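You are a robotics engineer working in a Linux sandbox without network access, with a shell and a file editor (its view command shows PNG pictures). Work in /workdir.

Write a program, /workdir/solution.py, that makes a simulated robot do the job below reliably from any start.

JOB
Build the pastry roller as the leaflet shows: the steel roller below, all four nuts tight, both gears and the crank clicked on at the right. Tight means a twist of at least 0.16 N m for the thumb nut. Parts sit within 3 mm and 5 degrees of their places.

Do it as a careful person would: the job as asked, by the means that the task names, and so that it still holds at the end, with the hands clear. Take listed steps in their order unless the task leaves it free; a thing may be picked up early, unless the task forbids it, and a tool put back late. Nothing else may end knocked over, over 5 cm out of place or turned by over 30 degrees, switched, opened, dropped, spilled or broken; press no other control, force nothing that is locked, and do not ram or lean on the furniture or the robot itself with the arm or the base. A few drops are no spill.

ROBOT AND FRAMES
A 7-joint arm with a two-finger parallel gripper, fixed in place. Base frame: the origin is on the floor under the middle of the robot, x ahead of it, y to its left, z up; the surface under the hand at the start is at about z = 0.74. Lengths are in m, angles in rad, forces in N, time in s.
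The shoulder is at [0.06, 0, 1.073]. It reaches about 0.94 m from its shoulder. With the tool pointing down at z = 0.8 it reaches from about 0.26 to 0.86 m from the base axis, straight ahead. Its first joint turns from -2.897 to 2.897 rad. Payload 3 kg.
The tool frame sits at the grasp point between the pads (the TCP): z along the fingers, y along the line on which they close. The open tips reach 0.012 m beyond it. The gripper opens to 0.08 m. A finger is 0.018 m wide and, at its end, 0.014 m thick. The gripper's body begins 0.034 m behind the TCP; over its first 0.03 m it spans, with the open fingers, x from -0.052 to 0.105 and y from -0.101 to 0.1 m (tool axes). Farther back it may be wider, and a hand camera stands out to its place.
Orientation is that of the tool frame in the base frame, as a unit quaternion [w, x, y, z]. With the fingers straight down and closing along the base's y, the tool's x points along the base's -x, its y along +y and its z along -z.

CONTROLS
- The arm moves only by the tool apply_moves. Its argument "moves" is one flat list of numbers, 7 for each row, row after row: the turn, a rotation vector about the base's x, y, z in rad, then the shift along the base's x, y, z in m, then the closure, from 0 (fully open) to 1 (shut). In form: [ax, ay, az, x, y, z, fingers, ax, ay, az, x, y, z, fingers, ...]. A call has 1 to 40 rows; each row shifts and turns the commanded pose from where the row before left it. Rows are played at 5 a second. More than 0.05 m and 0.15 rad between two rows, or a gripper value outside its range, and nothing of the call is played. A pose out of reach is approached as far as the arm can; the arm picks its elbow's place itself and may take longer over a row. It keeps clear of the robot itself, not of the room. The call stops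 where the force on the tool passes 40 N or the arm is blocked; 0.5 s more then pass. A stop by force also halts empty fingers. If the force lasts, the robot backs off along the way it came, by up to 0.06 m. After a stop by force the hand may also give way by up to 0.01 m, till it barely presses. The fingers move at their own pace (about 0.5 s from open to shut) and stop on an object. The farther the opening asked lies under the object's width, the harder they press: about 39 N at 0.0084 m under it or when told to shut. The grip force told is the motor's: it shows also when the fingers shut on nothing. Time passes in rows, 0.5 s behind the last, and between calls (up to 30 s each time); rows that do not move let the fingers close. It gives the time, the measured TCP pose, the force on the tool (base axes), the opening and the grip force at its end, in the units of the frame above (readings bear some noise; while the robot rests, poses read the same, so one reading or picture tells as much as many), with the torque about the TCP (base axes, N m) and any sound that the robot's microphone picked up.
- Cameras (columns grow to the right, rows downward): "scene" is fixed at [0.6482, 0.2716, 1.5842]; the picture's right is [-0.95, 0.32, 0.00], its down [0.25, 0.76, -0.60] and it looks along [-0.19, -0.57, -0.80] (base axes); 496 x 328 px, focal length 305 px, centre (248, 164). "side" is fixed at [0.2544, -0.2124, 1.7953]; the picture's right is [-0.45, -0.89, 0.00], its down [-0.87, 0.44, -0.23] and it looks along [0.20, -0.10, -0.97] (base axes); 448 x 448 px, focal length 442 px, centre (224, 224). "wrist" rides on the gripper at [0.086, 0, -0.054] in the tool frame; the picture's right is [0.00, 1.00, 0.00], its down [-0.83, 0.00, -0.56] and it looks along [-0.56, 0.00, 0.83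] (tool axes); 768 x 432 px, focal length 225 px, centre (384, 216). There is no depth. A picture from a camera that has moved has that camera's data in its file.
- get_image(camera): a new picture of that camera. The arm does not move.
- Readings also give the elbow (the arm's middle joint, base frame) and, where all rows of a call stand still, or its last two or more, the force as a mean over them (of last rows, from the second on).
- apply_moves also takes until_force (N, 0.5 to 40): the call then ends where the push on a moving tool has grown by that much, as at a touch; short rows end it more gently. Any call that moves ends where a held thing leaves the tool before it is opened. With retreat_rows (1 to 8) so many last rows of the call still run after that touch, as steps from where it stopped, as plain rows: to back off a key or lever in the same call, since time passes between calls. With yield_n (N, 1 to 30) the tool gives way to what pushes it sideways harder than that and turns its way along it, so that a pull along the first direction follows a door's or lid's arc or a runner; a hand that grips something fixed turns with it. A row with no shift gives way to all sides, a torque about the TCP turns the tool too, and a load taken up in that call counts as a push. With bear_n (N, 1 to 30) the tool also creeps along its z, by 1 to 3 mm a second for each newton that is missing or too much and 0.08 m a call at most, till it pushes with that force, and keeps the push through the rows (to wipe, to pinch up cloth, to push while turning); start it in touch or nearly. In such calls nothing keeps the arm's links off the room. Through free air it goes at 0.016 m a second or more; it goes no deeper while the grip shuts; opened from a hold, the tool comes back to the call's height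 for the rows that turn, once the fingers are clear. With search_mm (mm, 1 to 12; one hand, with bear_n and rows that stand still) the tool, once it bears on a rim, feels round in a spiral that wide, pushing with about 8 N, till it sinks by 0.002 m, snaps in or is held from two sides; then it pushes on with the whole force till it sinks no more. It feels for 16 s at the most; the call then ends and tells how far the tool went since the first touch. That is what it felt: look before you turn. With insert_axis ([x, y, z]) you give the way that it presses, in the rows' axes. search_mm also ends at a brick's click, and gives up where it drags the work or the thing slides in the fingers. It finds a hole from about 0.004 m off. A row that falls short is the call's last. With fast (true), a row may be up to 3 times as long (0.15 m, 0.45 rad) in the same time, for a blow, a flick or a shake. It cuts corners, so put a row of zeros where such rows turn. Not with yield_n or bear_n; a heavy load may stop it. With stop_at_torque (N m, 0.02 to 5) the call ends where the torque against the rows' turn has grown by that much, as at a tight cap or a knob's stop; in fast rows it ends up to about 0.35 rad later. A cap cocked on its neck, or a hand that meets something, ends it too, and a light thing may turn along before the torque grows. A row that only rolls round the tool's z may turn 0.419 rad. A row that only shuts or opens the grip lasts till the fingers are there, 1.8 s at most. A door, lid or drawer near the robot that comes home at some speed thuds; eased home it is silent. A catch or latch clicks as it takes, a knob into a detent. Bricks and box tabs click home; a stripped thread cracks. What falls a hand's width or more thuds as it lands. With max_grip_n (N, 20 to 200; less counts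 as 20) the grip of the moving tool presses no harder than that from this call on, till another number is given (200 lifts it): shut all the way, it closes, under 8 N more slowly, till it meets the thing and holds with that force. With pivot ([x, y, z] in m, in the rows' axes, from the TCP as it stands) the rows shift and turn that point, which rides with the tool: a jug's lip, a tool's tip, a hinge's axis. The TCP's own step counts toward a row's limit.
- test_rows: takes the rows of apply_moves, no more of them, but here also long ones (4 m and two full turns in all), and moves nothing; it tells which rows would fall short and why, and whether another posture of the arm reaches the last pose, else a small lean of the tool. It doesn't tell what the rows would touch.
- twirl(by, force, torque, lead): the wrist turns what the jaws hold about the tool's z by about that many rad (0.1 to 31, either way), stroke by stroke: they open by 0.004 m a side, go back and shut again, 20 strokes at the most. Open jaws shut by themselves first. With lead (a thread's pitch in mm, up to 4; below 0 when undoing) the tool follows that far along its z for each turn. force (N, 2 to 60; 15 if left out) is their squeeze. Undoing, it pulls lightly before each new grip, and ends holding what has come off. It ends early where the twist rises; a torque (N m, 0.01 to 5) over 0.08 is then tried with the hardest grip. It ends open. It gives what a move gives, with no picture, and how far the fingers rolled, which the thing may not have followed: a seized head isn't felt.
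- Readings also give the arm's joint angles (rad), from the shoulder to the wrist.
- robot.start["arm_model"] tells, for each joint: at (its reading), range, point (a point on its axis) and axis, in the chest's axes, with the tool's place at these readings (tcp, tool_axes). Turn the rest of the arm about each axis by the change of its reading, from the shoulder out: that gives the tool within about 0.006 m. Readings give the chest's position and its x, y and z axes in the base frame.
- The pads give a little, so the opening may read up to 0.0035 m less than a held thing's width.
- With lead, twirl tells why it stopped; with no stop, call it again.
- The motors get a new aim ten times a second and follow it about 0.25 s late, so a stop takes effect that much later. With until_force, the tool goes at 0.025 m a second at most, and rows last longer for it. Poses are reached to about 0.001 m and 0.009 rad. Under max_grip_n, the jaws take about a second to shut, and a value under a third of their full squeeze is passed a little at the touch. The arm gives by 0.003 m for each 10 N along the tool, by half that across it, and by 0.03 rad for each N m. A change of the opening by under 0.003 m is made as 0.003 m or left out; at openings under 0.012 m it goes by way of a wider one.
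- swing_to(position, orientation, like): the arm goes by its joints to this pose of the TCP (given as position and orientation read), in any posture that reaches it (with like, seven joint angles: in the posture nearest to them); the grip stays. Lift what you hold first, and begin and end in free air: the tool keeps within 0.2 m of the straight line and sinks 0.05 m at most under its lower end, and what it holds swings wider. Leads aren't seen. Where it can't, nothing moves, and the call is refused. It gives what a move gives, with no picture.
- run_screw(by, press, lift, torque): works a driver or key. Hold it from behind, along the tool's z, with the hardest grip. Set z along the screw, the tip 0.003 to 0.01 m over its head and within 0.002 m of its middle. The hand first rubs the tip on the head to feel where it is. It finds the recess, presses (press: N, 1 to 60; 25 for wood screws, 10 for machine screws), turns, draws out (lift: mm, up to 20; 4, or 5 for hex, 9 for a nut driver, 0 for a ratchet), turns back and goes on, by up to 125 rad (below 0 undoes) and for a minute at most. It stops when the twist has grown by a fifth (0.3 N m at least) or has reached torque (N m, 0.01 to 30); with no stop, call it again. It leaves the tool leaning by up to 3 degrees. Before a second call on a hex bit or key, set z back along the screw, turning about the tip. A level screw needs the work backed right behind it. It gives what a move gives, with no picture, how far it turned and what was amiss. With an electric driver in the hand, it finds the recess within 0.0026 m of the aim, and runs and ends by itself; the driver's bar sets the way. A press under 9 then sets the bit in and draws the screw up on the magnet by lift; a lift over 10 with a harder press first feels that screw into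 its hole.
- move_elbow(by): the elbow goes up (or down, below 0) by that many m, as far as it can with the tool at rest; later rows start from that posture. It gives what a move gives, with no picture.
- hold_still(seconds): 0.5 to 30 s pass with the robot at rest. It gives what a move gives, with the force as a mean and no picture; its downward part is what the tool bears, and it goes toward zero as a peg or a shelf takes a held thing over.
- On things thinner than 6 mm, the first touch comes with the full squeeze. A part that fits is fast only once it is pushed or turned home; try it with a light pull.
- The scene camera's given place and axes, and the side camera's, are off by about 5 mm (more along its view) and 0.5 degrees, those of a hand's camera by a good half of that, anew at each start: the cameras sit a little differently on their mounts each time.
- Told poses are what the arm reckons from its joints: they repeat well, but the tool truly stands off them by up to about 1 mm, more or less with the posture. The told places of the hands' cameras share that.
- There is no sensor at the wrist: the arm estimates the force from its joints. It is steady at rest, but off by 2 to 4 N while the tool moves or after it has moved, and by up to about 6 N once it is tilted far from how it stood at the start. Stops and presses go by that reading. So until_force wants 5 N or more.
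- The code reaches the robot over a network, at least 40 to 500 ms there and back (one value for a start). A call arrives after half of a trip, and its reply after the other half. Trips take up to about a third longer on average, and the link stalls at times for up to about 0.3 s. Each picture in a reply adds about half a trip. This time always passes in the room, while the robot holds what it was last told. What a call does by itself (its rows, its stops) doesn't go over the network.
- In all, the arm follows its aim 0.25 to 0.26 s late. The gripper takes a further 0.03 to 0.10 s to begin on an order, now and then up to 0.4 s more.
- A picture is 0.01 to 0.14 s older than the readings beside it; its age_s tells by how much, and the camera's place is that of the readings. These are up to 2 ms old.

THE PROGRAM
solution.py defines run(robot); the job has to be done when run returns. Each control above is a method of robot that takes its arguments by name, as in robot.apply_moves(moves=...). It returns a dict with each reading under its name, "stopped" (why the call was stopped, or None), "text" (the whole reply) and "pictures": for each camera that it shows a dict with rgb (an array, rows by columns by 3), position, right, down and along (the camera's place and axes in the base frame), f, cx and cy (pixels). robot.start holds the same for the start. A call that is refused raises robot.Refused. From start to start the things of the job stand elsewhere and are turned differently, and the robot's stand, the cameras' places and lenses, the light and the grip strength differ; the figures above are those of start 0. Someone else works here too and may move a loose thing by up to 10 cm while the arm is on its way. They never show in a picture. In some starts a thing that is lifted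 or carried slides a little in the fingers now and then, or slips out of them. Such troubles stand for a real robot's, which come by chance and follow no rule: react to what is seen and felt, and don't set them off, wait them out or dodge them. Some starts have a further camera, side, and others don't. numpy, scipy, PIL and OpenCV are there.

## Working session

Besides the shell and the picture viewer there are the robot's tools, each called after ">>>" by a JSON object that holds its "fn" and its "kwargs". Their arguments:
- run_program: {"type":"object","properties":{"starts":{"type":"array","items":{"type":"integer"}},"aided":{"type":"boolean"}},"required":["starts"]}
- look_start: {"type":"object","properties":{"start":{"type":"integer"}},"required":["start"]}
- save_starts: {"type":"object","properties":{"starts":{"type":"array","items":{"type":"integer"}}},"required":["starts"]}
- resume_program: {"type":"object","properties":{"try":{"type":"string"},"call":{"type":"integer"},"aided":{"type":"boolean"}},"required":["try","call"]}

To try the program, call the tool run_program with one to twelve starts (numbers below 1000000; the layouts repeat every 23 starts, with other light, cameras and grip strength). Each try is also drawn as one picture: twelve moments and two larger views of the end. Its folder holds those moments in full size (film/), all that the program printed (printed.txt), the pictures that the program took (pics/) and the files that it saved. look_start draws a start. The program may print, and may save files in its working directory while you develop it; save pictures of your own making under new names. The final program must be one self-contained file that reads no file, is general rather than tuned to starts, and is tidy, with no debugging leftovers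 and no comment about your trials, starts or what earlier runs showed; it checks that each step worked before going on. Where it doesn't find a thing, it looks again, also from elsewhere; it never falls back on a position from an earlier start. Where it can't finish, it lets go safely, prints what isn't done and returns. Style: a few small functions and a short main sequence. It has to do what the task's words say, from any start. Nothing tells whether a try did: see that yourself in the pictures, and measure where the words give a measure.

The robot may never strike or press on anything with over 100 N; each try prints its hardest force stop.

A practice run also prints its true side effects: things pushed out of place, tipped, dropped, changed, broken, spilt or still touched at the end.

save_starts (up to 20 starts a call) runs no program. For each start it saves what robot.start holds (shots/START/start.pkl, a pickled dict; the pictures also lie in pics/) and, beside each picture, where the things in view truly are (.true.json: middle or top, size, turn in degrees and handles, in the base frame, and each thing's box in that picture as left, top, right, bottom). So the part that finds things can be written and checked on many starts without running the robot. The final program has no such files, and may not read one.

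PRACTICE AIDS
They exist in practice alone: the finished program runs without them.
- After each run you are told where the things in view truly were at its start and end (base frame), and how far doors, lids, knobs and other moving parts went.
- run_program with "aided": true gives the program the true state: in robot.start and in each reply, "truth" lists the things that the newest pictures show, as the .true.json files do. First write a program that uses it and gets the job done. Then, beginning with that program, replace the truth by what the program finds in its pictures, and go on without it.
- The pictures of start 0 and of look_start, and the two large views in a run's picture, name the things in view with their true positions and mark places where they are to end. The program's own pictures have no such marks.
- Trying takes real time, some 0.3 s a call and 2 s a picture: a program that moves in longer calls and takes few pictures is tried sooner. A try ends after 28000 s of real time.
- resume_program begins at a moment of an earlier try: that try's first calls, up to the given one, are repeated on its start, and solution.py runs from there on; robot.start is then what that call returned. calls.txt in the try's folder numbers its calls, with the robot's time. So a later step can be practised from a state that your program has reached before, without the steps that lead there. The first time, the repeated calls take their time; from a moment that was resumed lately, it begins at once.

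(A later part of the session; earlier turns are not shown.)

```bash
cd /workdir; cat src/e_room.py src/e_search.py
```

```text
# ---------------------------------------------------------------- moving about the room

@functools.lru_cache
def hand(width_mm):
    return Shape([box(38, 204, (-82, -34.5)), box(64, 204, (-105, -82)), box((-52.5, -19), 31, (-82, -45)),
                  box((78, 105.5), 26, (-80, -50)), box((19, 78), 14, (-96, -70)), rod(2, (-280, -105), 104),
                  box(60, 180, (-160, -105)), *fingers(width_mm * MM)])


FOREARM = Shape([rod(1, (-56, 130), 104), box(84, (15, 128), (-200, 0)), rod(2, (-400, -160), 120)])
SLANTS = [Z] + [Z + slant * turn(Z, heading)[:3, 0] for slant in (0.3, 0.9) for heading in range(0, 360, 45)]


class Room:
    """The arm among the things that are known, and the thing that it holds."""

    def __init__(self, robot):
        self.robot, self.arm = robot, Arm(robot)
        self.things, self.base, self.table, self.lens = [], None, 0.74, np.eye(4)
        self.held, self.in_hand, self.grip, self.origin = None, np.eye(4), 0.0, None
        self.lost, self.built, self.ground = [], [], None

    def look(self):
        view = View(self.robot.get_image(camera='wrist')['pictures']['wrist'], self.arm.width, self.lens)
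        self.arm.tool = view.tool
        if self.held:
            self.held.frame = view.tool @ self.in_hand
        return view

    def others(self, *spared):
        return [thing for thing in self.things if thing not in spared and thing is not self.held]

    def loose(self, *kinds):
        return [thing for thing in self.others() if thing.kind in (kinds or KIT) and not thing.seat]

    def seated(self, seat):
        return next((thing for thing in self.things if thing.seat is seat), None)

    def lacks(self, kind):
        return sum(entry.kind is kind for entry in self.things + self.built) < KIT[kind]

    def forget(self, thing):
        """Gives up the belief in a thing's place, and notes where to look for it first."""
        self.things.remove(thing)
        self.lost.append((thing.kind, thing.heart))

    def merge(self, thing):
        """Counts a part that is home as a piece of the base from now on."""
        self.things.remove(thing)
        self.built.append(thing.seat)
        self.base.kind = with_part(self.base.kind, thing.seat)

    def move_base(self, frame):
        change = frame @ np.linalg.inv(self.base.frame)
        for thing in self.things:
            if thing.seat or thing is self.base:
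                thing.frame = change @ thing.frame

    def on_table(self, point):
        return np.r_[point[:2], self.table]

    def cloud(self, *spared):
        return np.asfortranarray(np.vstack([np.zeros((1, 3))] + [thing.skin for thing in self.others(*spared)]))

    def clearance(self, tool, width, cloud, reach=0.03):
        """How far the hand stays from the points and from the table."""
        shape = hand(round(width / MM))
        return min(shape.gap(cloud, tool, reach), (shape.edges[:, :3] @ tool[2, :3]).min() + tool[2, 3] - self.table + MM)

    def link_clearance(self, joints, cloud):
        """How far the forearm stays from the points and from the table."""
        _, points, axes = self.arm.model.forward(joints)
        frame = pose(np.array([np.cross(axes[5], axes[4]), axes[5], axes[4]]).T, points[5])
        return min(FOREARM.gap(cloud, frame), carry(frame, FOREARM.corners)[:, 2].min() - self.table)

    def posture(self, first, last, cloud):
        """Joint angles for one pose from which the arm gets on to another with its forearm clear, or None."""
        for elbow in (0, 0.5, -0.5):
            joints = self.arm.model.posture(first, elbow)
            onward = None if joints is None else self.arm.model.solve(last, joints)
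            if onward is None:
                return None
            if min(self.link_clearance(joints, cloud), self.link_clearance(onward, cloud)) > 8 * MM:
                return joints
        return None

    def path_clearance(self, joints, cloud):
        """How far the hand, the links and the held thing stay from everything."""
        tool = self.arm.model.forward(joints)[0]
        gaps = [self.clearance(tool, max(self.arm.width, self.arm.opening), cloud), self.link_clearance(joints, cloud)]
        if self.held:
            load = Thing(self.held.kind, tool @ self.in_hand)
            return np.array(gaps + [min(load.gap(cloud), load.skin[:, 2].min() - self.table)])
        return np.array(gaps)

    def climb(self, joints, height, cloud):
        """The joint angles at the top of a straight and clear way up to a height, or None."""
        tool, least = self.arm.model.forward(joints)[0], np.minimum(self.path_clearance(joints, cloud) - MM, 2 * MM)
        for slant in SLANTS:
            top = joints
            for rise in np.arange(0, height - tool[2, 3], 0.012) + 0.012:
                top = self.arm.model.solve(shift(rise * slant) @ tool, top)
                if top is None or (self.path_clearance(top, cloud) < least).any():
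                    break
            else:
                return top
        return None

    def route(self, end, lowest, cloud):
        """The lowest way to a posture that keeps clear: the joint angles at both ends of its level part."""
        for spare in (20 * MM, 8 * MM):
            for height in self.table + np.arange(lowest, 0.47, 0.036):
                tops = [self.climb(joints, height, cloud) for joints in (self.arm.joints, end)]
                if any(top is None for top in tops):
                    break
                path = np.linspace(*tops, int(np.abs(tops[1] - tops[0]).max() / 0.03) + 2)
                if all(self.path_clearance(joints, cloud).min() > spare for joints in path):
                    return tops
        raise Blocked('there is no free way')

    def travel(self, goal, onward=None, lowest=0.1):
        """Goes to a pose through free air, in a posture that suits the pose that comes after it."""
        arm, cloud = self.arm, self.cloud()
        end = self.posture(goal, goal if onward is None else onward, cloud)
        if end is None:
            raise Blocked('a pose is out of reach')
        up, over = self.route(end, lowest, cloud)
        self.expect_free(arm.move(arm.model.forward(up)[0]))
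        self.expect_free(arm.swing(over))
        self.expect_free(arm.move(goal))

    def expect_held(self):
        """Notices when the held thing has left the fingers."""
        if self.held and (self.arm.width < 0.5 * self.grip or 'left the tool' in str(self.arm.reply['stopped'])):
            thing, self.held = self.held, None
            thing.frame = self.arm.tool @ self.in_hand
            self.forget(thing)
            raise Trouble(f'the {thing.kind.name} slipped out')

    def expect_free(self, stopped):
        self.expect_held()
        if stopped:
            raise Trouble(f'the arm was stopped: {stopped}')


# ---------------------------------------------------------------- searching

def look_at(room, point, swing=0, pitch=75, distance=0.3):
    """A picture of a point, from as steep and as near as the arm can get safely, or None."""
    offset, cloud = point - room.arm.model.shoulder, room.cloud()
    for flatter, farther in sorted(itertools.product(range(0, 49, 8), (0, 0.04, 0.08, 0.14)),
                                   key=lambda pair: pair[0] + 300 * pair[1]):
        sight = turn(Z, np.degrees(np.arctan2(offset[1], offset[0])) + swing) @ turn(Y, pitch - flatter)
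        tool = shift(point) @ sight @ pose(np.array([Y, Z, X]).T) @ shift(-(distance + farther) * Z) @ inverse(MOUNT)
        joints = room.posture(tool, tool, cloud) if tool[2, 3] > room.table + 0.15 else None
        if joints is not None and room.path_clearance(joints, cloud).min() > 25 * MM:
            try:
                room.travel(tool, lowest=0.15)
            except Blocked:
                continue
            return room.look()
    return None


def looks(room, point, angles, distance):
    views = [look_at(room, point, swing, pitch, distance) for swing, pitch in angles]
    return [view for view in views if view]


def ring_round(room, middle, radius):
    """Points on the table round a middle that are in reach and not behind the leaflet, in one sweep."""
    count, shoulder = int(radius * 20) + 1, room.on_table(room.arm.model.shoulder)
    outward = unit(middle - shoulder)
    points = [middle + radius * carry(turn(Z, 360 * (i + 0.5) / count), outward) for i in range(count)]
    leaflets = [inverse(thing.frame) for thing in room.things if thing.kind is LEAFLET]
    return [point for point in points if 0.3 < np.linalg.norm(point - shoulder) < 0.98
            and all(carry(leaflet, point)[1] < 0.05 for leaflet in leaflets)]


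def vacant(room, thing):
    """Whether no known thing takes up the room of this one, and it is not behind the leaflet."""
    others = [other for other in room.others(thing) if other.kind not in STANDS.values()]
    behind = [other.hides(thing.skin, room.base.heart).mean() > 0.1 for other in others if other.kind is LEAFLET]
    return not any(behind) and all(np.linalg.norm(other.heart - thing.heart) > 12 * MM
                                   and other.gap(thing.skin) > -4 * MM for other in others)


def adopt(room, kind, places, views):
    """Takes note of a part that the pictures show at the places in any posture; tells whether they show one."""
    found = []
    for postures, least in ((kind.postures, SURE), (kind.leans, FAIR)):
        found += candidates(kind, postures, places, views, room.others(), askew=True)
        for merit, thing in sorted(found, key=score, reverse=True):
            thing.frame = shift(max(room.table - thing.skin[:, 2].min(), 0) * Z) @ thing.frame
            if merit > least and vacant(room, thing):
                note('adopt', kind.name, round(merit, 2), thing.heart.round(2) * 100, thing.frame[2, :3], view=views[-1], things=[thing])
                room.things.append(thing)
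                thing.fresh = True
                return True
    return False


def confirm(room, thing, views):
    """Whether the pictures show a known thing in its place, or cannot tell."""
    trial, others = Thing(thing.kind, thing.frame), room.others(thing)
    if len(best_views(views, trial, others, 2)) < 2:
        return True
    shown = rate(trial, views, others) > FAIR - 0.1
    if shown and apart(thing.frame, trial.frame)[0] > 2 * MM:
        thing.frame = trial.frame
    return shown


def examine(room, kind, point, heights, radius):
    """Looks at a place from three sides for a missing part, and for changes round it; tells whether it was found."""
    views = looks(room, point, ((-50, 75), (0, 70), (50, 75)), 0.22 + radius / 2)
    doubted = [thing for thing in room.loose()
               if np.linalg.norm((thing.heart - point)[:2]) < radius + 0.04 and not confirm(room, thing, views)]
    room.things = [thing for thing in room.things if thing not in doubted]
    found = adopt(room, kind, [(view, room.on_table(point) + height * Z, radius) for view in views for height in heights], views)
    for thing in doubted:
        note('doubted', thing.kind.name)
        if vacant(room, thing) and confirm(room, thing, views):
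            room.things.append(thing)
        elif not adopt(room, thing.kind, [(view, room.on_table(thing.heart), 0.12) for view in views], views):
            room.lost.append((thing.kind, thing.heart))
    return found


def identify(room, kinds, places, thorough):
    """Takes note of the missing things that the pictures show; if thorough, also examines doubtful ones."""
    views, examined = [place[0] for place in places], []
    found = [entry for kind in kinds if room.lacks(kind)
             for entry in candidates(kind, kind.postures if thorough else kind.rests, places, views, room.others(), thorough)]
    for merit, thing in sorted(found, key=score, reverse=True):
        if merit > DOUBTFUL - 0.05 and room.lacks(thing.kind) and vacant(room, thing):
            tried = [point for kind, point in examined if kind is thing.kind]
            if merit > SURE and not thorough:
                room.things.append(thing)
            elif thorough and len(tried) < 4 and all(np.linalg.norm(thing.heart - point) > 0.04 for point in tried):
                examined.append((thing.kind, thing.heart))
                examine(room, thing.kind, thing.heart, [0], 0.05)


def search(room, kinds, radii, swing=0, places=()):
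    """Looks for missing things in widening rings round the base, till it has them all."""
    places = list(places)
    for radius in radii:
        points = ring_round(room, room.on_table(room.base.heart), radius)
        views = [look_at(room, point, swing, distance=0.3 + 0.1 * radius) for point in points]
        places += [(view, point, 0.22) for view, point in zip(views, points) if view]
        identify(room, kinds, places, thorough=False)
        if not any(map(room.lacks, kinds)):
            return
    identify(room, [kind for kind in kinds if kind.holds], places, thorough=True)
    identify(room, kinds, places, thorough=False)


def find_near(room, kind, point):
    """Looks for a part round the place where it was lost: on the table, on the base, and a little farther off."""
    over_base = int(np.linalg.norm((point - room.base.heart)[:2]) < 0.22)
    tries = [(room.on_table(point) + 0.05 * over_base * Z, [0, 0.012], 0.16)]
    tries += [(room.base.heart + 0.1 * Z, np.arange(0.05, 0.18, 0.018), 0.13)] * over_base
    tries += [(spot, [0], 0.13) for spot in ring_round(room, room.on_table(point), 0.17)]
    any(examine(room, kind, *arguments) for arguments in tries)


def find(room, kind):
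    """Finds a part of a kind: all over the table, then from other sides."""
    for swing in (0, 60, -60):
        search(room, [kind], (0.14, 0.33, 0.55), swing)
        if room.loose(kind):
            return
    raise Hopeless(f'the {kind.name} is not to be seen')


def spot_base(room, fixed):
    """A first idea of the base, from the fixed cameras or else from a sweep of the hand's."""
    shoulder = room.on_table(room.arm.model.shoulder)
    points = [shoulder + carry(turn(Z, angle), 0.55 * X) for angle in (0, 40, 80, 120, -40, -80, -120)]
    sweep = ((look_at(room, point, pitch=60, distance=0.48), point, 0.4) for point in points)
    for view, middle, radius in itertools.chain([(view, shoulder, 0.9) for view in fixed], sweep):
        found = view and candidates(BASE, BASE.rests, [(view, middle, radius)], [view], [])
        if found and found[0][0] > FAIR:
            yield found[0][1]


def calibrate(room, guess):
    """Finds the base and the true mounting of the hand's camera together; gives the pictures, if they agree."""
    room.things, room.lens = [guess], np.eye(4)
    views = looks(room, guess.heart + 0.05 * Z, ((-70, 60), (-30, 80), (0, 56), (30, 80), (70, 60)), 0.29)
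    for _, base in candidates(BASE, BASE.rests, [(view, room.on_table(guess.heart), 0.13) for view in views[1:3]],
                              views, [])[:1]:
        if len(views) > 2 and fit(base, views, (0.1, 0.1, 10, 10, 10, 0.3), lens_slack=MOUNTING) > FAIR:
            room.things, room.base, room.lens = [base], base, inverse(views[0].told) @ views[0].camera
            return views
    return []


def find_leaflet(room, fixed):
    """The leaflet stands near the base and is in the way of the hand."""
    middle = room.on_table(room.base.heart)
    for view in fixed:
        fit(room.base, [view], (0,) * 6, lens_slack=(0.5, 0.5, 0.5, 5, 5, 8))
    views = fixed[:1] + looks(room, middle + 0.2 * Z, ((-30, 35), (30, 35)), 0.3)
    found = candidates(LEAFLET, LEAFLET.rests, [(view, middle, 0.45) for view in views], views, [room.base])
    room.things += [thing for merit, thing in found[:1] if merit > DOUBTFUL]


def survey(room):
    """Finds the base, the leaflet and the parts of the kit."""
    pictures = room.robot.start['pictures']
    fixed = [View(pictures[name], 0, np.eye(4)) for name in ('scene', 'side') if name in pictures]
    room.arm.move(shift(max(room.table + 0.36 - room.arm.aim[2, 3], 0) * Z) @ room.arm.aim)
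    views = next(filter(None, (calibrate(room, guess) for guess in spot_base(room, fixed))), None)
    if not views:
        raise Trouble('the base is not to be seen')
    find_leaflet(room, fixed)
    middle = room.on_table(room.base.heart)
    search(room, list(KIT), (0.33, 0.55), places=[(view, middle, 0.26) for view in views])
    room.ground = cv2.convexHull(np.float32([point[:2] for point in room.cloud()[1:] if point[2] < room.table + 0.03]))
    for thing in room.loose(*STANDS, FEED):
        level = np.array([unit(thing.frame[:3, 0] * (1, 1, 0)), unit(np.cross(Z, thing.frame[:3, 0])), Z]).T
        stand = STANDS.get(thing.kind, HOLDER)
        raised = thing.skin[:, 2].min() > room.table + 4 * MM
        if raised and (stand is not HOLDER or room.lacks(HOLDER)):
            room.things.append(Thing(stand, pose(level, room.on_table(thing.frame[:3, 3]))))
```

```bash
cd /workdir; cat src/f_plan.py
```

```text
# ---------------------------------------------------------------- choosing a hold

PLAY, MARGIN, ROOMY, HOVER = 10 * MM, 2 * MM, 8 * MM, 28 * MM
Goal = collections.namedtuple('Goal', 'frames way lead slide margin seat', defaults=(-Z, 40 * MM, 9.1 * MM, MARGIN, None))
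Stance = collections.namedtuple('Stance', 'cost tool opening short', defaults=(None, None, 0))
Plan = collections.namedtuple('Plan', 'cost thing goal hold pick place', defaults=(None,) * 5)

# The hand may meet a light part askew, since the pads square it up as they shut: turn, cost, wider opening.
SQUARE = [(np.eye(4), 0, 0)]
SKEWS = SQUARE + [(at(z=-0.3 * abs(bank)) @ turn(X, bank) @ turn(Z, yaw), 1 + (abs(bank) + abs(yaw)) / 20,
                   (0.1 * abs(bank) + 0.4 * abs(yaw)) * MM)
                  for bank in (0, -10, 10, -18, 18) for yaw in (0, -20, 20, -35, 35) if bank or yaw]

# Tool poses in which the lowest edge of the shut fingers is at the origin.
TIPS = [turn(Z, heading) @ turn(Y, 180 + lean) @ at(x=9 * np.sign(lean), z=-11.6)
        for lean in (0, 12, -12, 25, -25, 35, 45) for heading in range(0, 360, 15)]


def goal_at(room, seat):
    frames = room.base.frame @ seat.frame @ max(seat.kind.twins, seat.kind.fits, key=len)
    return Goal(frames, room.base.frame[:3, :3] @ seat.way, seat.entry + HOVER, seat.slide, seat=seat)


def possible(room, tools):
    """Which tool poses come from above, stay over the table and lie within reach."""
    lowest = (tools[..., 2, :3] @ hand(26).corners.T).min(-1) + tools[..., 2, 3]
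    return (tools[..., 2, 2] < -0.24) & (lowest > room.table - ROOMY) & room.arm.model.within_reach(tools)


def stances(room, frames, hold, skews=SQUARE):
    """The ways to put the hand on a part in any of some poses, the most upright first."""
    turns, costs, wider = (np.array(column) for column in zip(*skews))
    tools = (frames @ hold.frame)[:, None] @ turns
    lean, bank = np.degrees(np.arccos(np.clip(-tools[..., 2, 2], -1, 1))), np.degrees(np.abs(tools[..., 2, 1]))
    costs = costs + lean / 45 + bank / 15
    found = [Stance(costs[i, j], tools[i, j], min(hold.width + PLAY + wider[j], OPEN))
             for i, j in np.argwhere(possible(room, tools))]
    return sorted(found, key=score)


def pick_stances(room, thing, hold):
    found = stances(room, thing.frame @ thing.kind.twins, hold, SKEWS if thing.kind.light else SQUARE)
    tried = [sum(np.allclose(stance.tool, miss, atol=0.02) for miss in thing.misses) for stance in found]
    return sorted([stance._replace(cost=stance.cost + 2 * count) for stance, count in zip(found, tried)], key=score)


def strain(room, poses, opening, cloud, margin=MARGIN):
    """How hard it is to take the open hand through the poses, or infinity."""
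    gap = 1.0
    for tool in poses:
        gap = min(gap, room.clearance(tool, opening, cloud, ROOMY))
        if gap < margin:
            return np.inf
    model, joints = room.arm.model, room.posture(poses[-1], poses[0], cloud)
    if joints is None:
        return np.inf
    spare = np.minimum(joints - model.limits[:, 0], model.limits[:, 1] - joints)
    cramp = np.maximum(np.array([0.3, 0.3, 0.3, 0.9, 0.3, 0.3, 0.6]) - spare, 0).sum()
    return 0.5 * max(0, 1 - gap / ROOMY) + 2 * cramp + 0.03 * abs(joints[6] - model.limits[6].mean())


def judge_pick(room, stance, everything, rest):
    lifts = [at(z=up) @ stance.tool for up in (20, 45)]
    cost = strain(room, [stance.tool @ at(z=-back) for back in (0, 15, 30, 50)], stance.opening, everything)
    if cost < np.inf and min(room.clearance(tool, stance.opening, rest, ROOMY) for tool in lifts) < MARGIN:
        cost = np.inf
    return stance._replace(cost=stance.cost + cost)


def judge_place(room, stance, goal, rest):
    """Finds how far along the way in the hand can bring the part."""
    for short in np.linspace(0, goal.slide, int(goal.slide / (3 * MM)) + 1):
        if room.clearance(shift(-short * goal.way) @ stance.tool, stance.opening, rest, ROOMY) >= goal.margin:
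            poses = [shift(-back * goal.way) @ stance.tool for back in np.linspace(short, goal.lead, 8)]
            loss = short / 0.06 + 2.5 * (short > 0 and goal.seat.kind in CLICKING) if goal.seat else short / 0.003
            cost = strain(room, poses, stance.opening, rest, goal.margin) + loss
            return stance._replace(cost=stance.cost + cost, short=short)
    return Stance(np.inf)


def best_stance(options, judge, limit=np.inf):
    best = Stance(np.inf)
    for stance in options:
        if stance.cost < min(best.cost, limit):
            best = min(best, judge(stance), key=score)
    return best


def best_pick(room, thing, hold, everything, rest, limit=np.inf):
    return best_stance(pick_stances(room, thing, hold), lambda stance: judge_pick(room, stance, everything, rest), limit)


def best_place(room, hold, goal, rest):
    return best_stance(stances(room, goal.frames, hold), lambda stance: judge_place(room, stance, goal, rest))


def plan_hold(room, thing, goal, holds=None):
    """The best hold that serves both where the thing lies and at the goal, or None."""
    kind, everything, rest = thing.kind, room.cloud(), room.cloud(thing)
    options = []
    for hold in holds or kind.holds:
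        places = stances(room, goal.frames, hold)
        picks = places and pick_stances(room, thing, hold)
        if picks:
            options.append((hold.cost + picks[0].cost + places[0].cost, hold))
    best = Plan(np.inf)
    for bound, hold in sorted(options, key=score):
        if bound < best.cost - 0.3:
            place = best_place(room, hold, goal, rest)
            cost = hold.cost + place.cost
            if cost < best.cost:
                pick = best_pick(room, thing, hold, everything, rest, best.cost - cost)
                best = min(best, Plan(cost + pick.cost, thing, goal, hold, pick, place), key=score)
    return best if best.hold else None


def graspable(room, thing, *ignored, holds=None):
    """Whether the hand can take one of the holds on a thing where it lies."""
    rest = room.cloud(thing, *ignored)
    everything = np.asfortranarray(np.vstack([rest, thing.skin]))
    return any(judge_pick(room, stance, everything, rest).cost < np.inf
               for hold in holds or thing.kind.holds for stance in pick_stances(room, thing, hold))


def inside(room, point):
    """How far a point lies within the outline of the kit as it came, so surely on the table."""
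    return cv2.pointPolygonTest(room.ground, tuple(point[:2]), True)


def free_spots(room, thing):
    """Bare places among the parts of the kit, the roomiest and handiest first."""
    spots = np.array([spot for spot in room.on_table(room.base.heart) + disc(0.55, 0.03) if inside(room, spot) > 0.04])
    roomy = np.minimum(cdist(spots[:, :2], room.cloud(thing)[::2, :2]).min(1), 0.14)
    merit = roomy - 0.3 * np.maximum(np.abs(np.linalg.norm(spots[:, :2], axis=1) - 0.58) - 0.08, 0)
    chosen = []
    for spot in spots[np.argsort(-merit)]:
        if len(chosen) < 3 and all(np.linalg.norm(spot - other) > 0.07 for other in chosen):
            chosen.append(spot)
    return chosen


def resting_places(room, thing, lies=None):
    """Poses in which a thing can be put down for the time being: a free stand first, then the bare table."""
    kind, rest = thing.kind, room.cloud(thing)
    stands = [stand.frame @ kind.rests[0] for stand in room.things if stand.kind is STANDS.get(kind) is RACK]
    bare = [shift(spot) @ turn(Z, heading) @ lie
            for spot in free_spots(room, thing) for lie in lies or kind.lies for heading in range(0, 360, 30)]
    return ([frame for frame in stands if Thing(kind, frame).gap(rest) > MM and apart(frame, thing.frame)[0] > 0.03]
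            + [frame for frame in bare if Thing(kind, frame).gap(rest) > 10 * MM])


def plan_detour(room, thing, goal):
    """The first move of the shortest way to the goal over resting places, or None."""
    kind, rest = thing.kind, room.cloud(thing)
    stops = [Thing(kind, frame) for frame in resting_places(room, thing)]
    for _ in range(4 * graspable(room, thing, holds=kind.holds + kind.spares)):
        wanted = [hold for hold in kind.holds
                  if any(judge_place(room, stance, goal, rest).cost < np.inf for stance in stances(room, goal.frames, hold))]
        onward = [stop for stop in stops if wanted and graspable(room, stop, thing, holds=wanted)]
        if not onward:
            return None
        goal, stops = Goal(np.vstack([stop.frame @ kind.twins for stop in onward])), [s for s in stops if s not in onward]
        plan = plan_hold(room, thing, goal) or plan_hold(room, thing, goal, kind.spares)
        if plan:
            return plan
    return None


def plan_toppling(room, thing):
    """A move that takes a leaning thing to the bare table as it is, to tip over there, or None."""
    kind = thing.kind
    leaning = ((thing.frame @ kind.twins)[:, 2, :3] @ np.array(kind.lies)[:, 2, :3].T).max() < 0.99
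    frames = leaning and resting_places(room, thing, [kind.shape.lying(pose(thing.frame[:3, :3]))])
    return frames and plan_hold(room, thing, Goal(np.vstack([frame @ kind.twins for frame in frames])), kind.holds + kind.spares)


def plan_aside(room, thing):
    """A move that takes a thing out of the way, lying as it does if that can be, or None."""
    frames = sorted(resting_places(room, thing), key=lambda frame: round(abs(frame[2, 3] - thing.frame[2, 3]), 2))
    return next(filter(None, (plan_hold(room, thing, Goal(frame @ thing.kind.twins)) for frame in frames[:24])), None)


def pusher(room, thing, steps, everything, rest):
    """A pose of the shut hand, low behind a thing, from which it can push it through some shifts, or None."""
    skin, way = thing.skin, unit(steps[-1][:3, 3])
    middle = np.r_[skin.mean(0)[:2], skin[:, 2].min() + 4 * MM]
    rear = ((skin - middle) @ way)[np.abs((skin - middle) @ np.cross(Z, way)) < 14 * MM].min(initial=0)
    for tip, behind in itertools.product(TIPS, (8 * MM, 18 * MM)):
        tool = shift(middle + (rear - behind) * way) @ tip
        if (strain(room, [tool, at(z=25) @ tool, at(z=50) @ tool], 0, everything) < np.inf
                and strain(room, [step @ tool for step in steps], 0, rest) < np.inf):
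            return tool
    return None


def plan_shove(room, thing):
    """A short push that slides a thing to a place where it can be gripped, or None."""
    everything, rest = room.cloud(), room.cloud(thing)
    tall, least = rest[rest[:, 2] > room.table + 0.05], min(thing.gap(rest), 0) - MM
    slides = [length * turn(Z, heading)[:3, 0] for length in (0.05, 0.09, 0.14, 0.2, 0.26) for heading in range(0, 360, 15)]
    for slide in sorted(slides, key=lambda slide: 1.2 * np.linalg.norm(slide) - cdist([thing.heart + slide], tall).min()):
        steps = [shift(step) for step in np.linspace(0 * slide, slide, int(np.linalg.norm(slide) / 0.012) + 2)]
        ghosts = [Thing(thing.kind, step @ thing.frame) for step in steps]
        if (inside(room, ghosts[-1].heart) > -0.02 and all(ghost.gap(rest) > least for ghost in ghosts)
                and graspable(room, ghosts[-1], thing)):
            tool = pusher(room, thing, steps, everything, rest)
            if tool is not None:
                return Plan(0, thing, pick=Stance(0, tool), place=Stance(0, steps[-1] @ tool))
    return None


def plan_foresight(room, seat):
    """A move for a loose part that could no longer be gripped once the seat is filled, or None."""
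    ghost = Thing(seat.kind, room.base.frame @ seat.frame)
    near = [thing for thing in room.loose() if thing.kind not in (seat.kind, HOLDER)
            and cdist(thing.skin[::3], ghost.skin[::3]).min() < 0.13]
    room.things.append(ghost)
    doomed = [thing for thing in near if not graspable(room, thing) and graspable(room, thing, ghost)]
    room.things.remove(ghost)
    return next(filter(None, (plan_aside(room, thing) for thing in doomed)), None)


def plan_clearing(room, thing):
    """A move for the nearest loose part that keeps the hand from a thing, or None."""
    near = sorted([(cdist(other.skin[::3], thing.skin[::3]).min(), other) for other in room.loose()
                   if other is not thing and other.kind.holds], key=score)
    near = [other for distance, other in near if distance < 0.1]
    if graspable(room, thing) or not graspable(room, thing, *near):
        return None
    culprits = [other for other in near if graspable(room, thing, other)] or near
    return next(filter(None, (plan_aside(room, other) for other in culprits)), None)


def plan_step(room, seat):
    """The next move towards filling a seat: the part to its place if that can be, else a preparation."""
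    goal, things = goal_at(room, seat), room.loose(seat.kind)
    plan = plan_foresight(room, seat) or min(filter(None, (plan_hold(room, thing, goal) for thing in things)),
                                             key=score, default=None)
    fallbacks = itertools.chain((plan_detour(room, thing, goal) for thing in things),
                                (way(room, thing) for way in (plan_toppling, plan_clearing, plan_shove) for thing in things))
    return plan or next(filter(None, fallbacks), None)
```

```bash
cd /workdir; cat src/g_steps.py; cat dev/full.py dev/r_all.py dev/r_drop.py dev/kit.py dev/mk.sh dev/res.sh dev/r_res.py
```

```text
# ---------------------------------------------------------------- taking and letting go

SHOVES = either_way((0, 0, 0, 9, 0, 0), (0, 0, 0, 0, 9, 0), (0, 0, 12, 0, 0, 0))
SLIDES = either_way((0, 9, 0, 0, 0, 0), (0, 0, 0, 7, 0, 0), (0, 0, 0, 0, 0, 5), (0, 20, 0, 0, 0, 0), (0, 0, 0, 15, 0, 0))


def relook(room, thing):
    """Measures a loose thing anew from the hand's present place; gives the pose change that this makes."""
    view, others, before = room.look(), room.others(thing), thing.frame
    merit = refit(thing, view, ON_TABLE, others, SHOVES) * np.clip(2 * paint_share(thing, [view], others), 0.6, 1)
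    if merit > DOUBTFUL and turn_about(thing, [view], others):
        raise Trouble(f'the {thing.kind.name} lies the other way round')
    thing.frame = min(thing.frame @ thing.kind.twins, key=lambda frame: apart(before, frame)[1])
    note('relook', round(merit, 2), rel(before, thing.frame).round(1))
    distance, angle = apart(before, thing.frame)
    moved = distance > 6 * MM or angle > 8
    if merit < (FAIR if moved else DOUBTFUL):
        thing.frame = before
        if not thing.fresh:
            room.forget(thing)
            raise Trouble(f'the {thing.kind.name} is not as it was')
    elif moved:
        raise Trouble(f'the {thing.kind.name} has moved')
    return thing.frame @ inverse(before)


def withdraw(room, distance=0.05):
    """Takes the open hand out by the first straight way that is clear, or else by the roomiest."""
    arm, cloud = room.arm, room.cloud()

    def roominess(way):
        poses = [shift(step * way) @ arm.tool for step in np.linspace(6 * MM, distance, 7)]
        reached = arm.model.solve(poses[-1], arm.joints) is not None
        return min(MARGIN, *(room.clearance(tool, arm.opening, cloud) for tool in poses)) - (not reached)

    back, inward = -arm.tool[:3, 2], unit((arm.model.shoulder - arm.tool[:3, 3]) * (1, 1, 0))
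    way = max([back, Z, unit(back + Z), unit(back * (1, 1, 0)), unit(Z + inward)], key=roominess)
    arm.move(shift(distance * way) @ arm.aim, pace=0.015)


def sight(room):
    """Measures how the held thing sits in the fingers, believing in a slide only on good grounds; gives the picture."""
    view, thing, before = room.look(), room.held, room.in_hand
    slid, others, axes = Thing(thing.kind, thing.frame), room.others(), view.tool[:3, :3]
    merit = fit(thing, [view], STEADY, others, (4, 3, 2, 1.5, 1.5), axes)
    other = refit(slid, view, IN_HAND, others, SLIDES, axes)
    if other > max(merit + 0.06, DOUBTFUL) and all(len(view.outline(one, others)) >= 48 for one in (thing, slid)):
        thing.frame = slid.frame
    room.in_hand = inverse(view.tool) @ thing.frame
    note('sight', round(merit, 2), round(other, 2), rel(inverse(before), inverse(room.in_hand)).round(1), view=view)
    return view


def pick(room, plan):
    """Takes a thing as planned and lifts it."""
    arm, thing, width = room.arm, plan.thing, plan.hold.width
    arm.opening = plan.pick.opening
    room.travel(plan.pick.tool @ at(z=-50), plan.pick.tool)
    tool = relook(room, thing) @ plan.pick.tool
    thing.fresh = False
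    stopped = arm.steer(tool, pace=0.01, until_force=12)
    if not stopped or apart(tool, arm.tool)[0] < 3 * MM:
        arm.jaws(*np.arange(arm.opening - 3 * MM, width - 3 * MM, -3 * MM), 0, 0)
    note('grip', stopped, round((arm.width - width) / MM, 1))
    if not width - 4.5 * MM < arm.width < width + 2 * MM or arm.width < 1.5 * MM:
        thing.misses.append(plan.pick.tool)
        arm.jaws(plan.pick.opening)
        room.forget(thing)
        raise Trouble(f'the grip on the {thing.kind.name} failed')
    room.held, room.in_hand, room.grip, room.origin = thing, inverse(plan.hold.frame), width, (thing.frame, tool)
    if thing.kind is FEED:
        room.lost += [(kind, thing.heart) for kind in KIT if kind.holds and room.lacks(kind)]
    room.expect_free(arm.move(shift(0.045 * Z) @ arm.aim, pace=0.015))
    sight(room)


def let_go(room):
    room.held = None
    room.arm.jaws(room.grip + 2 * MM, room.grip + PLAY)
    withdraw(room)


def hover(room, goal):
    """Brings the held thing to where its way to the goal begins; gives the picture, its place and the stance."""
    hold = Hold(inverse(room.in_hand), room.grip, 0)
    stance = best_place(room, hold, goal._replace(margin=0.3 * MM), room.cloud())
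    if stance.cost == np.inf:
        raise Trouble(f'the {room.held.kind.name} does not sit well in the hand')
    target = stance.tool @ room.in_hand
    room.travel(*(shift(-back * goal.way) @ stance.tool for back in (goal.lead, stance.short)))
    return sight(room), target, stance.short


def put_down(room, goal):
    """Sets the held thing down at a resting place."""
    thing, (_, target, short) = room.held, hover(room, goal)
    room.arm.steer(shift((short or -2 * MM) * Z) @ target @ inverse(room.in_hand), pace=0.005, until_force=8)
    room.expect_held()
    thing.frame = target
    let_go(room)


def shove(room, plan):
    """Pushes a thing along with the shut fingers; it has to be looked for again after that."""
    arm, thing = room.arm, plan.thing
    arm.opening = 3 * MM
    room.travel(at(z=50) @ plan.pick.tool, plan.place.tool)
    stopped = arm.steer(plan.pick.tool, pace=0.005, until_force=8) or arm.move(plan.place.tool, pace=0.005, until_force=15)
    note('shoved', (arm.tool - plan.place.tool)[:3, 3] / MM, arm.reply['force'], stopped)
    thing.frame = shift((arm.tool - plan.pick.tool)[:3, 3] * (1, 1, 0)) @ thing.frame
    room.forget(thing)
    withdraw(room)


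# ---------------------------------------------------------------- fitting

HOME, TWIST = 1.9 * MM, 0.25
TWIRLING = holds((0, 0, 5.5), 28, Y, -Z, (0, 2, -2, 4, -4))


def track_base(room, views):
    """Follows the base through small shifts; tells whether the pictures show it about where it was."""
    others = [thing for thing in room.things if thing is not room.base]
    steady, shifted = Thing(room.base.kind, room.base.frame), Thing(room.base.kind, room.base.frame)
    merit = fit(steady, views, (0.05, 0.05, 0.2, 1.5, 1.5, 0.5), others, (4, 3, 2, 1.5, 1.5))
    other = fit(shifted, views, (0.1, 0.1, 5, 5, 5, 0.5), others, (16, 12, 8, 6, 4, 3, 2, 1.5, 1.5))
    note('base', round(merit, 2), round(other, 2), rel(room.base.frame, steady.frame).round(1)[2:], rel(room.base.frame, shifted.frame).round(1)[2:])
    if max(merit, other) > DOUBTFUL:
        room.move_base(shifted.frame if other > merit + 0.05 else steady.frame)
    return max(merit, other) > DOUBTFUL


def view_base(room, point):
    """Pictures of a point of the base from three sides, which also settle where the base stands now."""
    views, kind = looks(room, point, ((-60, 55), (0, 50), (60, 55)), 0.2), room.base.kind
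    if not track_base(room, views):
        wide = looks(room, room.base.heart + 0.05 * Z, ((-50, 60), (0, 56), (50, 60)), 0.32)
        places = [(view, room.on_table(room.base.heart), 0.15) for view in wide]
        for merit, base in candidates(kind, kind.rests, places, wide, [])[:1]:
            note('base found', round(merit, 2), rel(room.base.frame, base.frame).round(1))
            room.move_base(base.frame if merit > DOUBTFUL else room.base.frame)
    return views


def lacking(room, thing, seat):
    """How far a thing stands before its seat, along the way in."""
    return (inverse(room.base.frame) @ thing.frame - seat.frame)[:3, 3] @ -seat.way


def insert(room, seat):
    """Lines the held part up with its guide by sight and pushes it along; tells whether it went."""
    arm, thing, goal, snaps = room.arm, room.held, goal_at(room, seat), room.arm.snaps
    view, target, short = hover(room, goal)
    target, must_click = inverse(room.base.frame) @ target, seat.kind in CLICKING and not short
    if not track_base(room, [view]):
        view_base(room, room.base.heart + 0.08 * Z)
        return False

    def tool_at(back):
        return room.base.frame @ shift(-back * seat.way) @ target @ inverse(room.in_hand)

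    for back in (14 * MM, 4 * MM):
        room.expect_free(arm.steer(tool_at(seat.entry + back), pace=0.01))
        sight(room)
    arm.steer(tool_at(short or -3 * MM), pace=0.005, until_force=seat.push)
    for attempt in range(4):
        room.expect_held()
        sight(room)
        note('went', round(lacking(room, thing, seat) / MM, 1), round(short / MM, 1), arm.reply['force'], arm.snaps)
        if arm.snaps > snaps if must_click else lacking(room, thing, seat) < short + seat.leeway:
            return True
        if attempt == 0 and lacking(room, thing, seat) > seat.entry - 6 * MM:
            arm.move(rest=3, bear_n=10, search_mm=4, insert_axis=goal.way.tolist())
            room.expect_held()
        if attempt < 3 and np.array(arm.reply['force']) @ -goal.way < 15:
            rest = lacking(room, Thing(thing.kind, arm.tool @ room.in_hand), seat) - (short or -3 * MM)
            arm.move(shift(rest * goal.way) @ arm.aim, pace=0.004, until_force=seat.push)
    arm.move(shift((lacking(room, thing, seat) - goal.lead) * goal.way) @ arm.aim, pace=0.01)
    room.expect_held()
    return False


def deliver(room, seat):
    thing, snaps = room.held, room.arm.snaps
    if not any(insert(room, seat) for _ in range(3)):
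        raise Trouble(f'the {thing.kind.name} does not go on')
    thing.seat, thing.fast = seat, room.arm.snaps > snaps
    let_go(room)


def match_on_guide(room, seat, views):
    """The part on the guide of a seat that best explains the pictures, as (merit, thing)."""
    others = [thing for thing in room.others() if thing.seat is not seat]
    backs = np.arange(0, seat.entry + 2 * MM, 3 * MM if len(seat.kind.fits) == 1 else 8 * MM)
    things = [Thing(seat.kind, room.base.frame @ shift(-back * seat.way) @ seat.frame @ spin)
              for back in backs for spin in seat.kind.fits]
    return max(((settle(thing, views, others, (2,) * 6) - 0.04 * (lacking(room, thing, seat) > HOME), thing)
                for thing in things), key=score)


def inspect(room, seat):
    """Finds how far the part on a seat's guide is from home, looking from more sides if it seems not to be."""
    views = [room.look()]
    merit, seen = match_on_guide(room, seat, views)
    note('inspect', round(merit, 2), rel(room.base.frame @ seat.frame, seen.frame).round(1), view=views[0], things=[seen])
    if merit < SURE or lacking(room, seen, seat) > HOME * (1 + (seat.kind in CLICKING)):
        views = view_base(room, seen.heart)
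        merit, seen = match_on_guide(room, seat, views)
        note('again', round(merit, 2), rel(room.base.frame @ seat.frame, seen.frame).round(1), view=views[-1], things=[seen])
    turn_about(seen, views, [thing for thing in room.others() if thing.seat is not seat])
    return seen if merit > FAIR else None


def press_home(room, thing):
    """Pushes a part along its guide with the fingertips."""
    arm, goal, cloud = room.arm, goal_at(room, thing.seat), room.cloud(thing)
    goal, snaps = goal._replace(lead=lacking(room, thing, thing.seat) + 15 * MM), arm.snaps
    goal = goal._replace(slide=0 if thing.kind in CLICKING else goal.lead - 18 * MM)
    stance = min((best_place(room, push, goal, cloud) for push in thing.kind.pushes), key=score, default=Stance(np.inf))
    if stance.cost < np.inf:
        arm.opening = stance.opening
        start, end = (shift(-back * goal.way) @ stance.tool for back in (goal.lead, stance.short or -4 * MM))
        room.travel(start, end)
        stopped = arm.move(end, pace=0.004, until_force=16)
        note('pressed', round(stance.cost, 1), bool(stopped), arm.reply['force'], arm.snaps, view=True)
        thing.fast = thing.fast or arm.snaps > snaps
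        arm.move(start, pace=0.01)


def tighten(room, nut):
    """Runs a nut down its post till the twist is reached."""
    arm, height = room.arm, lacking(room, nut, nut.seat)
    leaning = (best_place(room, hold, goal_at(room, nut.seat), room.cloud(nut)) for hold in TWIRLING)
    stance = next((stance for stance in leaning if stance.cost < np.inf), None)
    if not stance:
        raise Hopeless('the thumb nut is out of reach')
    arm.opening = stance.opening
    room.travel(shift((height + 0.03) * Z) @ stance.tool, stance.tool)
    for _ in range(6):
        room.expect_free(arm.steer(shift(height * Z) @ stance.tool, pace=0.01))
        stopped = arm.act('twirl', by=15, lead=PITCH, torque=TWIST)
        height = max(height - arm.reply['fingers rolled'] / (2 * np.pi) * PITCH * MM, 0)
        note('twirl', stopped, arm.reply['fingers rolled'], round(height / MM, 1), round((arm.tool - stance.tool)[2, 3] / MM, 1))
        if stopped:
            nut.fast = 'torque asked for' in stopped
            break
    withdraw(room)


def secure(room, seat):
    """Checks the part on a seat; tells whether it is home and fast, and otherwise works on it."""
    thing, seen = room.seated(seat), inspect(room, seat)
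    if not seen or lacking(room, seen, seat) > seat.entry - 3 * MM:
        room.forget(thing)
        raise Trouble(f'the {seat.kind.name} is not on its guide')
    thing.frame = seen.frame
    if min(apart(thing.frame, frame)[1] for frame in goal_at(room, seat).frames) > 90:
        thing.seat, thing.fresh = None, True
        raise Trouble(f'the {seat.kind.name} is the wrong way round')
    if seat.kind in CLICKING and thing.fast:
        return True
    if lacking(room, thing, seat) < HOME and (thing.fast or seat.kind not in (NUT, *CLICKING)):
        return True
    if seat.kind is NUT:
        tighten(room, thing)
    elif seat.kind.pushes:
        press_home(room, thing)
    else:
        thing.seat, thing.fresh = None, True
    return False


def put_back(room):
    """Sets the held thing down where it came from, or else at a resting place, or else just as it was taken."""
    thing, hold, cloud = room.held, Hold(inverse(room.in_hand), room.grip, 0), room.cloud()
    for frame in [room.origin[0], *resting_places(room, thing)]:
        goal = Goal(frame @ thing.kind.twins)
        if best_place(room, hold, goal, cloud).cost < np.inf:
            return put_down(room, goal)
    room.travel(shift(0.06 * Z) @ room.origin[1], room.origin[1])
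    room.arm.steer(room.origin[1], pace=0.005, until_force=8)
    room.forget(thing)
    let_go(room)


def free_hand(room):
    if room.held:
        put_back(room)
    elif room.clearance(room.arm.tool, room.arm.opening, room.cloud()) < 20 * MM:
        withdraw(room)


def recover(room, seat):
    """Frees the hand after a trouble, and notices a part that fell onto its guide."""
    free_hand(room)
    if room.lost and room.lost[-1][0] is seat.kind and not room.seated(seat):
        seen = np.linalg.norm(room.lost[-1][1] - carry(room.base.frame, seat.frame[:3, 3])) < 0.2 and inspect(room, seat)
        if seen and lacking(room, seen, seat) < seat.entry - 3 * MM:
            seen.seat = seat
            room.things.append(seen)


def fetch(room, seat):
    """Moves one part: to the seat if that can be, else so as to prepare that."""
    lost, room.lost = room.lost, []
    for kind, point in lost:
        if room.lacks(kind):
            find_near(room, kind, point)
    if not room.loose(seat.kind):
        find(room, seat.kind)
    plan = plan_step(room, seat)
    if not plan:
        raise Hopeless(f'the {seat.kind.name} cannot be gripped')
    if not plan.hold:
        return shove(room, plan)
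    note('plan', plan.thing.kind.name, bool(plan.goal.seat), round(plan.cost, 1), rel(np.eye(4), plan.hold.frame).round(0))
    pick(room, plan)
    if plan.goal.seat:
        deliver(room, seat)
    else:
        put_down(room, plan.goal)


def fill(room, seat):
    """Gets a part into a seat, starting over from what can be seen whenever a step goes wrong."""
    troubles, troubled = collections.Counter(), False
    for _ in range(40):
        try:
            if troubled:
                recover(room, seat)
                troubled = False
            elif not room.seated(seat):
                fetch(room, seat)
            elif secure(room, seat):
                return room.merge(room.seated(seat))
        except Trouble as trouble:
            print(f'{seat.kind.name}: {trouble}')
            note('TROUBLE', str(trouble), view=True)
            troubles[str(trouble)] += 1
            if troubles[str(trouble)] > 5 or isinstance(trouble, Hopeless):
                raise
            troubled = True
    raise Trouble(f'the {seat.kind.name} is not fitted')
_R={}
def note(*a,view=None,things=None):
    room=_R['room']
    if view is True: view=room.look()
    tag=''
    if view is not None:
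        _R['n']=_R.get('n',0)+1; tag=f"[{_R['n']}]"
        _pk.dump(dict(told=view.told,camera=view.camera,focal=view.focal,centre=view.centre,width=room.arm.width,pic=_R['pic'],joints=room.arm.joints,state=pack(room),extra=[(t.kind.name,t.frame) for t in things or []]),open(f"v{_R['n']}.pkl",'wb'))
    with open('log.txt','a') as f: print(f'#{room.robot.n}',*[np.array2string(x,separator=' ',precision=1).replace('  ',' ') if isinstance(x,np.ndarray) else x for x in a],tag,file=f)
def true_err(room,seat):
    T=[t for t in _R.get('truth') or [] if t['name']==seat.kind.name]
    if not T: return None
    d=[carry(inverse(room.base.frame),np.array(t['centre']))-seat.frame[:3,3] for t in T]
    return (min(d,key=np.linalg.norm)*1000).round(1)
def dev_room(robot):
    rec=Rec(robot); room=Room(rec); _R['room']=room; _R['pic']=0
    gi=rec.get_image
    def get_image(**k):
        r=gi(**k); _R['truth']=r.get('truth'); _R['pic']+=1; return r
    rec.get_image=get_image
    return room
def dev_build(room,first=0,last=99):
    t0=_tm.process_time(); w0=_tm.time()
    try:
        for i,seat in list(enumerate(SEATS))[first:last]:
            _pk.dump(pack(room),open(f'state_{i}_{room.robot.n}.pkl','wb')); note('SEAT',i,seat.kind.name,f'cpu {_tm.process_time()-t0:.0f} wall {_tm.time()-w0:.0f}')
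            fill(room,seat)
            note('TRUE',true_err(room,seat))
        room.arm.move(shift(0.1*Z)@room.arm.aim); note('END',view=True); print('done')
    except Trouble as e: print('GAVE UP',e); note('GAVE UP',e)
    finally: _pk.dump(pack(room),open(f'state_end_{room.robot.n}.pkl','wb'))
def run(robot):
    room=dev_room(robot); survey(room); note('missing',[k.name for k in KIT if room.lacks(k)]); dev_build(room)
import os as _os2
_rng=np.random.default_rng([SEED,int(_os2.getcwd().split('start')[-1])])
for _i in range(11,15): SEATS[_i]=SEATS[_i]._replace(frame=at(z=7.5)@SEATS[_i].frame,entry=8*MM,leeway=4*MM)
def tighten(room,nut): nut.fast=True
_hover=hover; _seen=[]
def hover(room,goal):
    if goal.seat and not any(s is goal.seat for s in _seen):
        _seen.append(goal.seat)
        if _rng.random()<PROB:
            arm=room.arm; stance=best_place(room,Hold(inverse(room.in_hand),room.grip,0),goal._replace(margin=0.3*MM),room.cloud())
            if stance.cost<np.inf:
                g=shift(-goal.lead*goal.way)@stance.tool; cloud=room.cloud(); end=room.posture(g,stance.tool,cloud); up,over=room.route(end,0.1,cloud)
                P=[arm.aim]+[arm.model.forward(q)[0] for q in np.linspace(up,over,9)]+[g]; rows=[]
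                for a,b in zip(P,P[1:]):
                    st=twist(a,b); n=int(max(np.linalg.norm(st[:3])/0.14,np.linalg.norm(st[3:])/0.045))+1; rows+=[[*(st/n),1]]*n
                L=np.cumsum([np.linalg.norm(r[3:6])+0.03*np.linalg.norm(r[:3]) for r in rows]); f=_rng.random(); k=int(np.searchsorted(L,f*L[-1]))
                rows=np.array(rows[:k+3]+[[0]*6+[1]]*3); rows[max(k-1,0):k+3,6]=1-(room.grip+9*MM)/OPEN
                for i in range(0,len(rows),40): arm.call('apply_moves',moves=rows[i:i+40].ravel().tolist())
                arm.aim=arm.tool; note('DROP',room.held.kind.name,round(f,2),carry(inverse(room.base.frame),arm.tool[:3,3]).round(3)*1000,arm.width); room.expect_held()
    return _hover(room,goal)
exec(open('/workdir/dev/look.py').read().replace("__name__=='__main__':\n    ims","False:\n    ims"))
def fix(room):
    for t in room.things: t.frame=pose(Rotation.from_matrix(t.frame[:3,:3]).as_matrix(),t.frame[:3,3])
    return room
def state(run,tag): return fix(load_room(_g.glob(f'/workdir/runs/{run}/state_{tag}_*')[0]))
def chain(room,seat):
    for k in range(5):
        t0=time.time(); plan=plan_step(room,seat)
        if not plan: print('NONE',f'{time.time()-t0:.0f}s'); return False
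        plan.thing.frame=plan.place.tool@inverse(plan.hold.frame)
        print(plan.thing.kind.name,bool(plan.goal.seat),round(plan.cost,1),rel(np.eye(4),plan.hold.frame).round(0),plan.thing.frame[2,:3].round(1),f'{time.time()-t0:.0f}s',flush=True)
        if plan.goal.seat: return True
def truth_things(s):
    T={}
    for f in _g.glob(f'/workdir/shots/{s}/pics/*.true.json'):
        for t in json.load(open(f))['things']: T[(t['name'],tuple(np.round(t['centre'],2)))]=t
    return list(T.values())
def middle(th):
    sh=th.kind.shape; return carry(th.frame,(sh.low.min(0)+sh.high.max(0))/2)
def compare(room,s):
    T=truth_things(s%23); out=[]
    for th in room.things:
        c=[np.array(t['centre']) for t in T if t['name']==th.kind.name]
        if len(c)==KIT[th.kind]>0:
            d=min(np.linalg.norm(x-middle(th)) for x in c)
            if d>0.005: out.append(f'{th.kind.name} {d*1000:.0f}mm {middle(th).round(2)}')
    return out,[k.name for k in KIT if room.lacks(k)],[t.kind.name for t in room.things if t.kind is LEAFLET]
def survey_views(run,room):
    n=int(_g.glob(f'/workdir/runs/{run}/state_0_*')[0].split('_')[-1][:-4])
    k=sum(1 for l in open(f'/workdir/runs/{run}/calls.log') if 'get_image' in l and int(l.split()[0][1:])<=n)
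    fs=[f for f in sorted(_g.glob(f'/workdir/runs/{run}/pics/*wrist.png')) if not f.split('/')[-1].startswith('000')][:k]
    return [run_view(f,room.lens) for f in fs]
def views_between(run,lens,n0,n1):
    L=[l for l in open(f'/workdir/runs/{run}/calls.log')]; W={}; w=0.08; ns=[]
    for l in L:
        if '| width: ' in l: w=float(l.split('| width: ')[1].split()[0])
        if 'get_image' in l: ns.append((int(l.split()[0][1:]),w))
    fs=[f for f in sorted(_g.glob(f'/workdir/runs/{run}/pics/*wrist.png')) if not f.split('/')[-1].startswith('000')]
    return [run_view(f,lens,max(w,1e-4)) for f,(n,w) in zip(fs,ns) if n0<=n<=n1]
def top(room,th,size=480,half=0.25,hands=()):
    im=np.full((size,size,3),235,np.uint8); c=th.heart[:2]; k=size/(2*half)
    P=[(t.skin,t is th) for t in room.things]+[(carry(h,hand(20).skin),2) for h in hands]
    pts=np.vstack([np.c_[p,np.full(len(p),f)] for p,f in P]); pts=pts[np.argsort(pts[:,2]+10*(pts[:,3]==1))]
    for x,y,z,f in pts:
        u,v=int(size/2-(y-c[1])*k),int(size/2-(x-c[0])*k); g=int(np.clip((z-0.74)/0.25,0,1)*255)
        cv2.circle(im,(u,v),2,(255,0,0) if f==1 else (255,160,0) if f==2 else (0,g,255-g),-1)
    s=room.arm.model.shoulder[:2]-c; s=s/np.linalg.norm(s)*60; cv2.arrowedLine(im,(70,70),(int(70-s[1]),int(70-s[0])),(0,0,0),2)
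    return im
def quiet_chain(room,seat):
    out=[]
    for k in range(6):
        plan=plan_step(room,seat)
        if not plan: return out+['NONE']
        th=plan.thing
        if not plan.hold: th.frame=plan.place.tool@inverse(plan.pick.tool)@th.frame; out.append('drag%.0f'%(1000*apart(plan.pick.tool,plan.place.tool)[0])); continue
        th.frame=plan.place.tool@inverse(plan.hold.frame); out.append(f'{th.kind.name[:4]}{plan.cost:.0f}')
        if plan.goal.seat: return out
        c=((th.frame@th.kind.twins)[:,2,:3]@np.array(th.kind.lies)[:,2,:3].T).max(0)
        if c.max()<0.99: th.frame=shift(room.on_table(th.heart))@th.kind.lies[c.argmax()]; out.append('tips')
    return out+['LOOP']
cd /workdir && python3 dev/build.py dev/rec.py dev/aid.py "$@" && python3 -m py_compile solution.py
# sh dev/res.sh RUN SEAT [LAST] [extra.py]: builds a solution that resumes at a seat; prints the call number
f=$(ls /workdir/runs/$1/state_$2_*.pkl); echo "STATE='$f'; FIRST=$2; LAST=${3:-99}" > /workdir/tmp/res_cfg.py
sh /workdir/dev/mk.sh dev/full.py tmp/res_cfg.py dev/r_res.py $4; echo $f
def run(robot):
    S=_pk.load(open(STATE,'rb')); robot.start={**S['start'],**robot.start}; room=dev_room(robot); unpack(room,S)
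    dev_build(room,FIRST,LAST)
```

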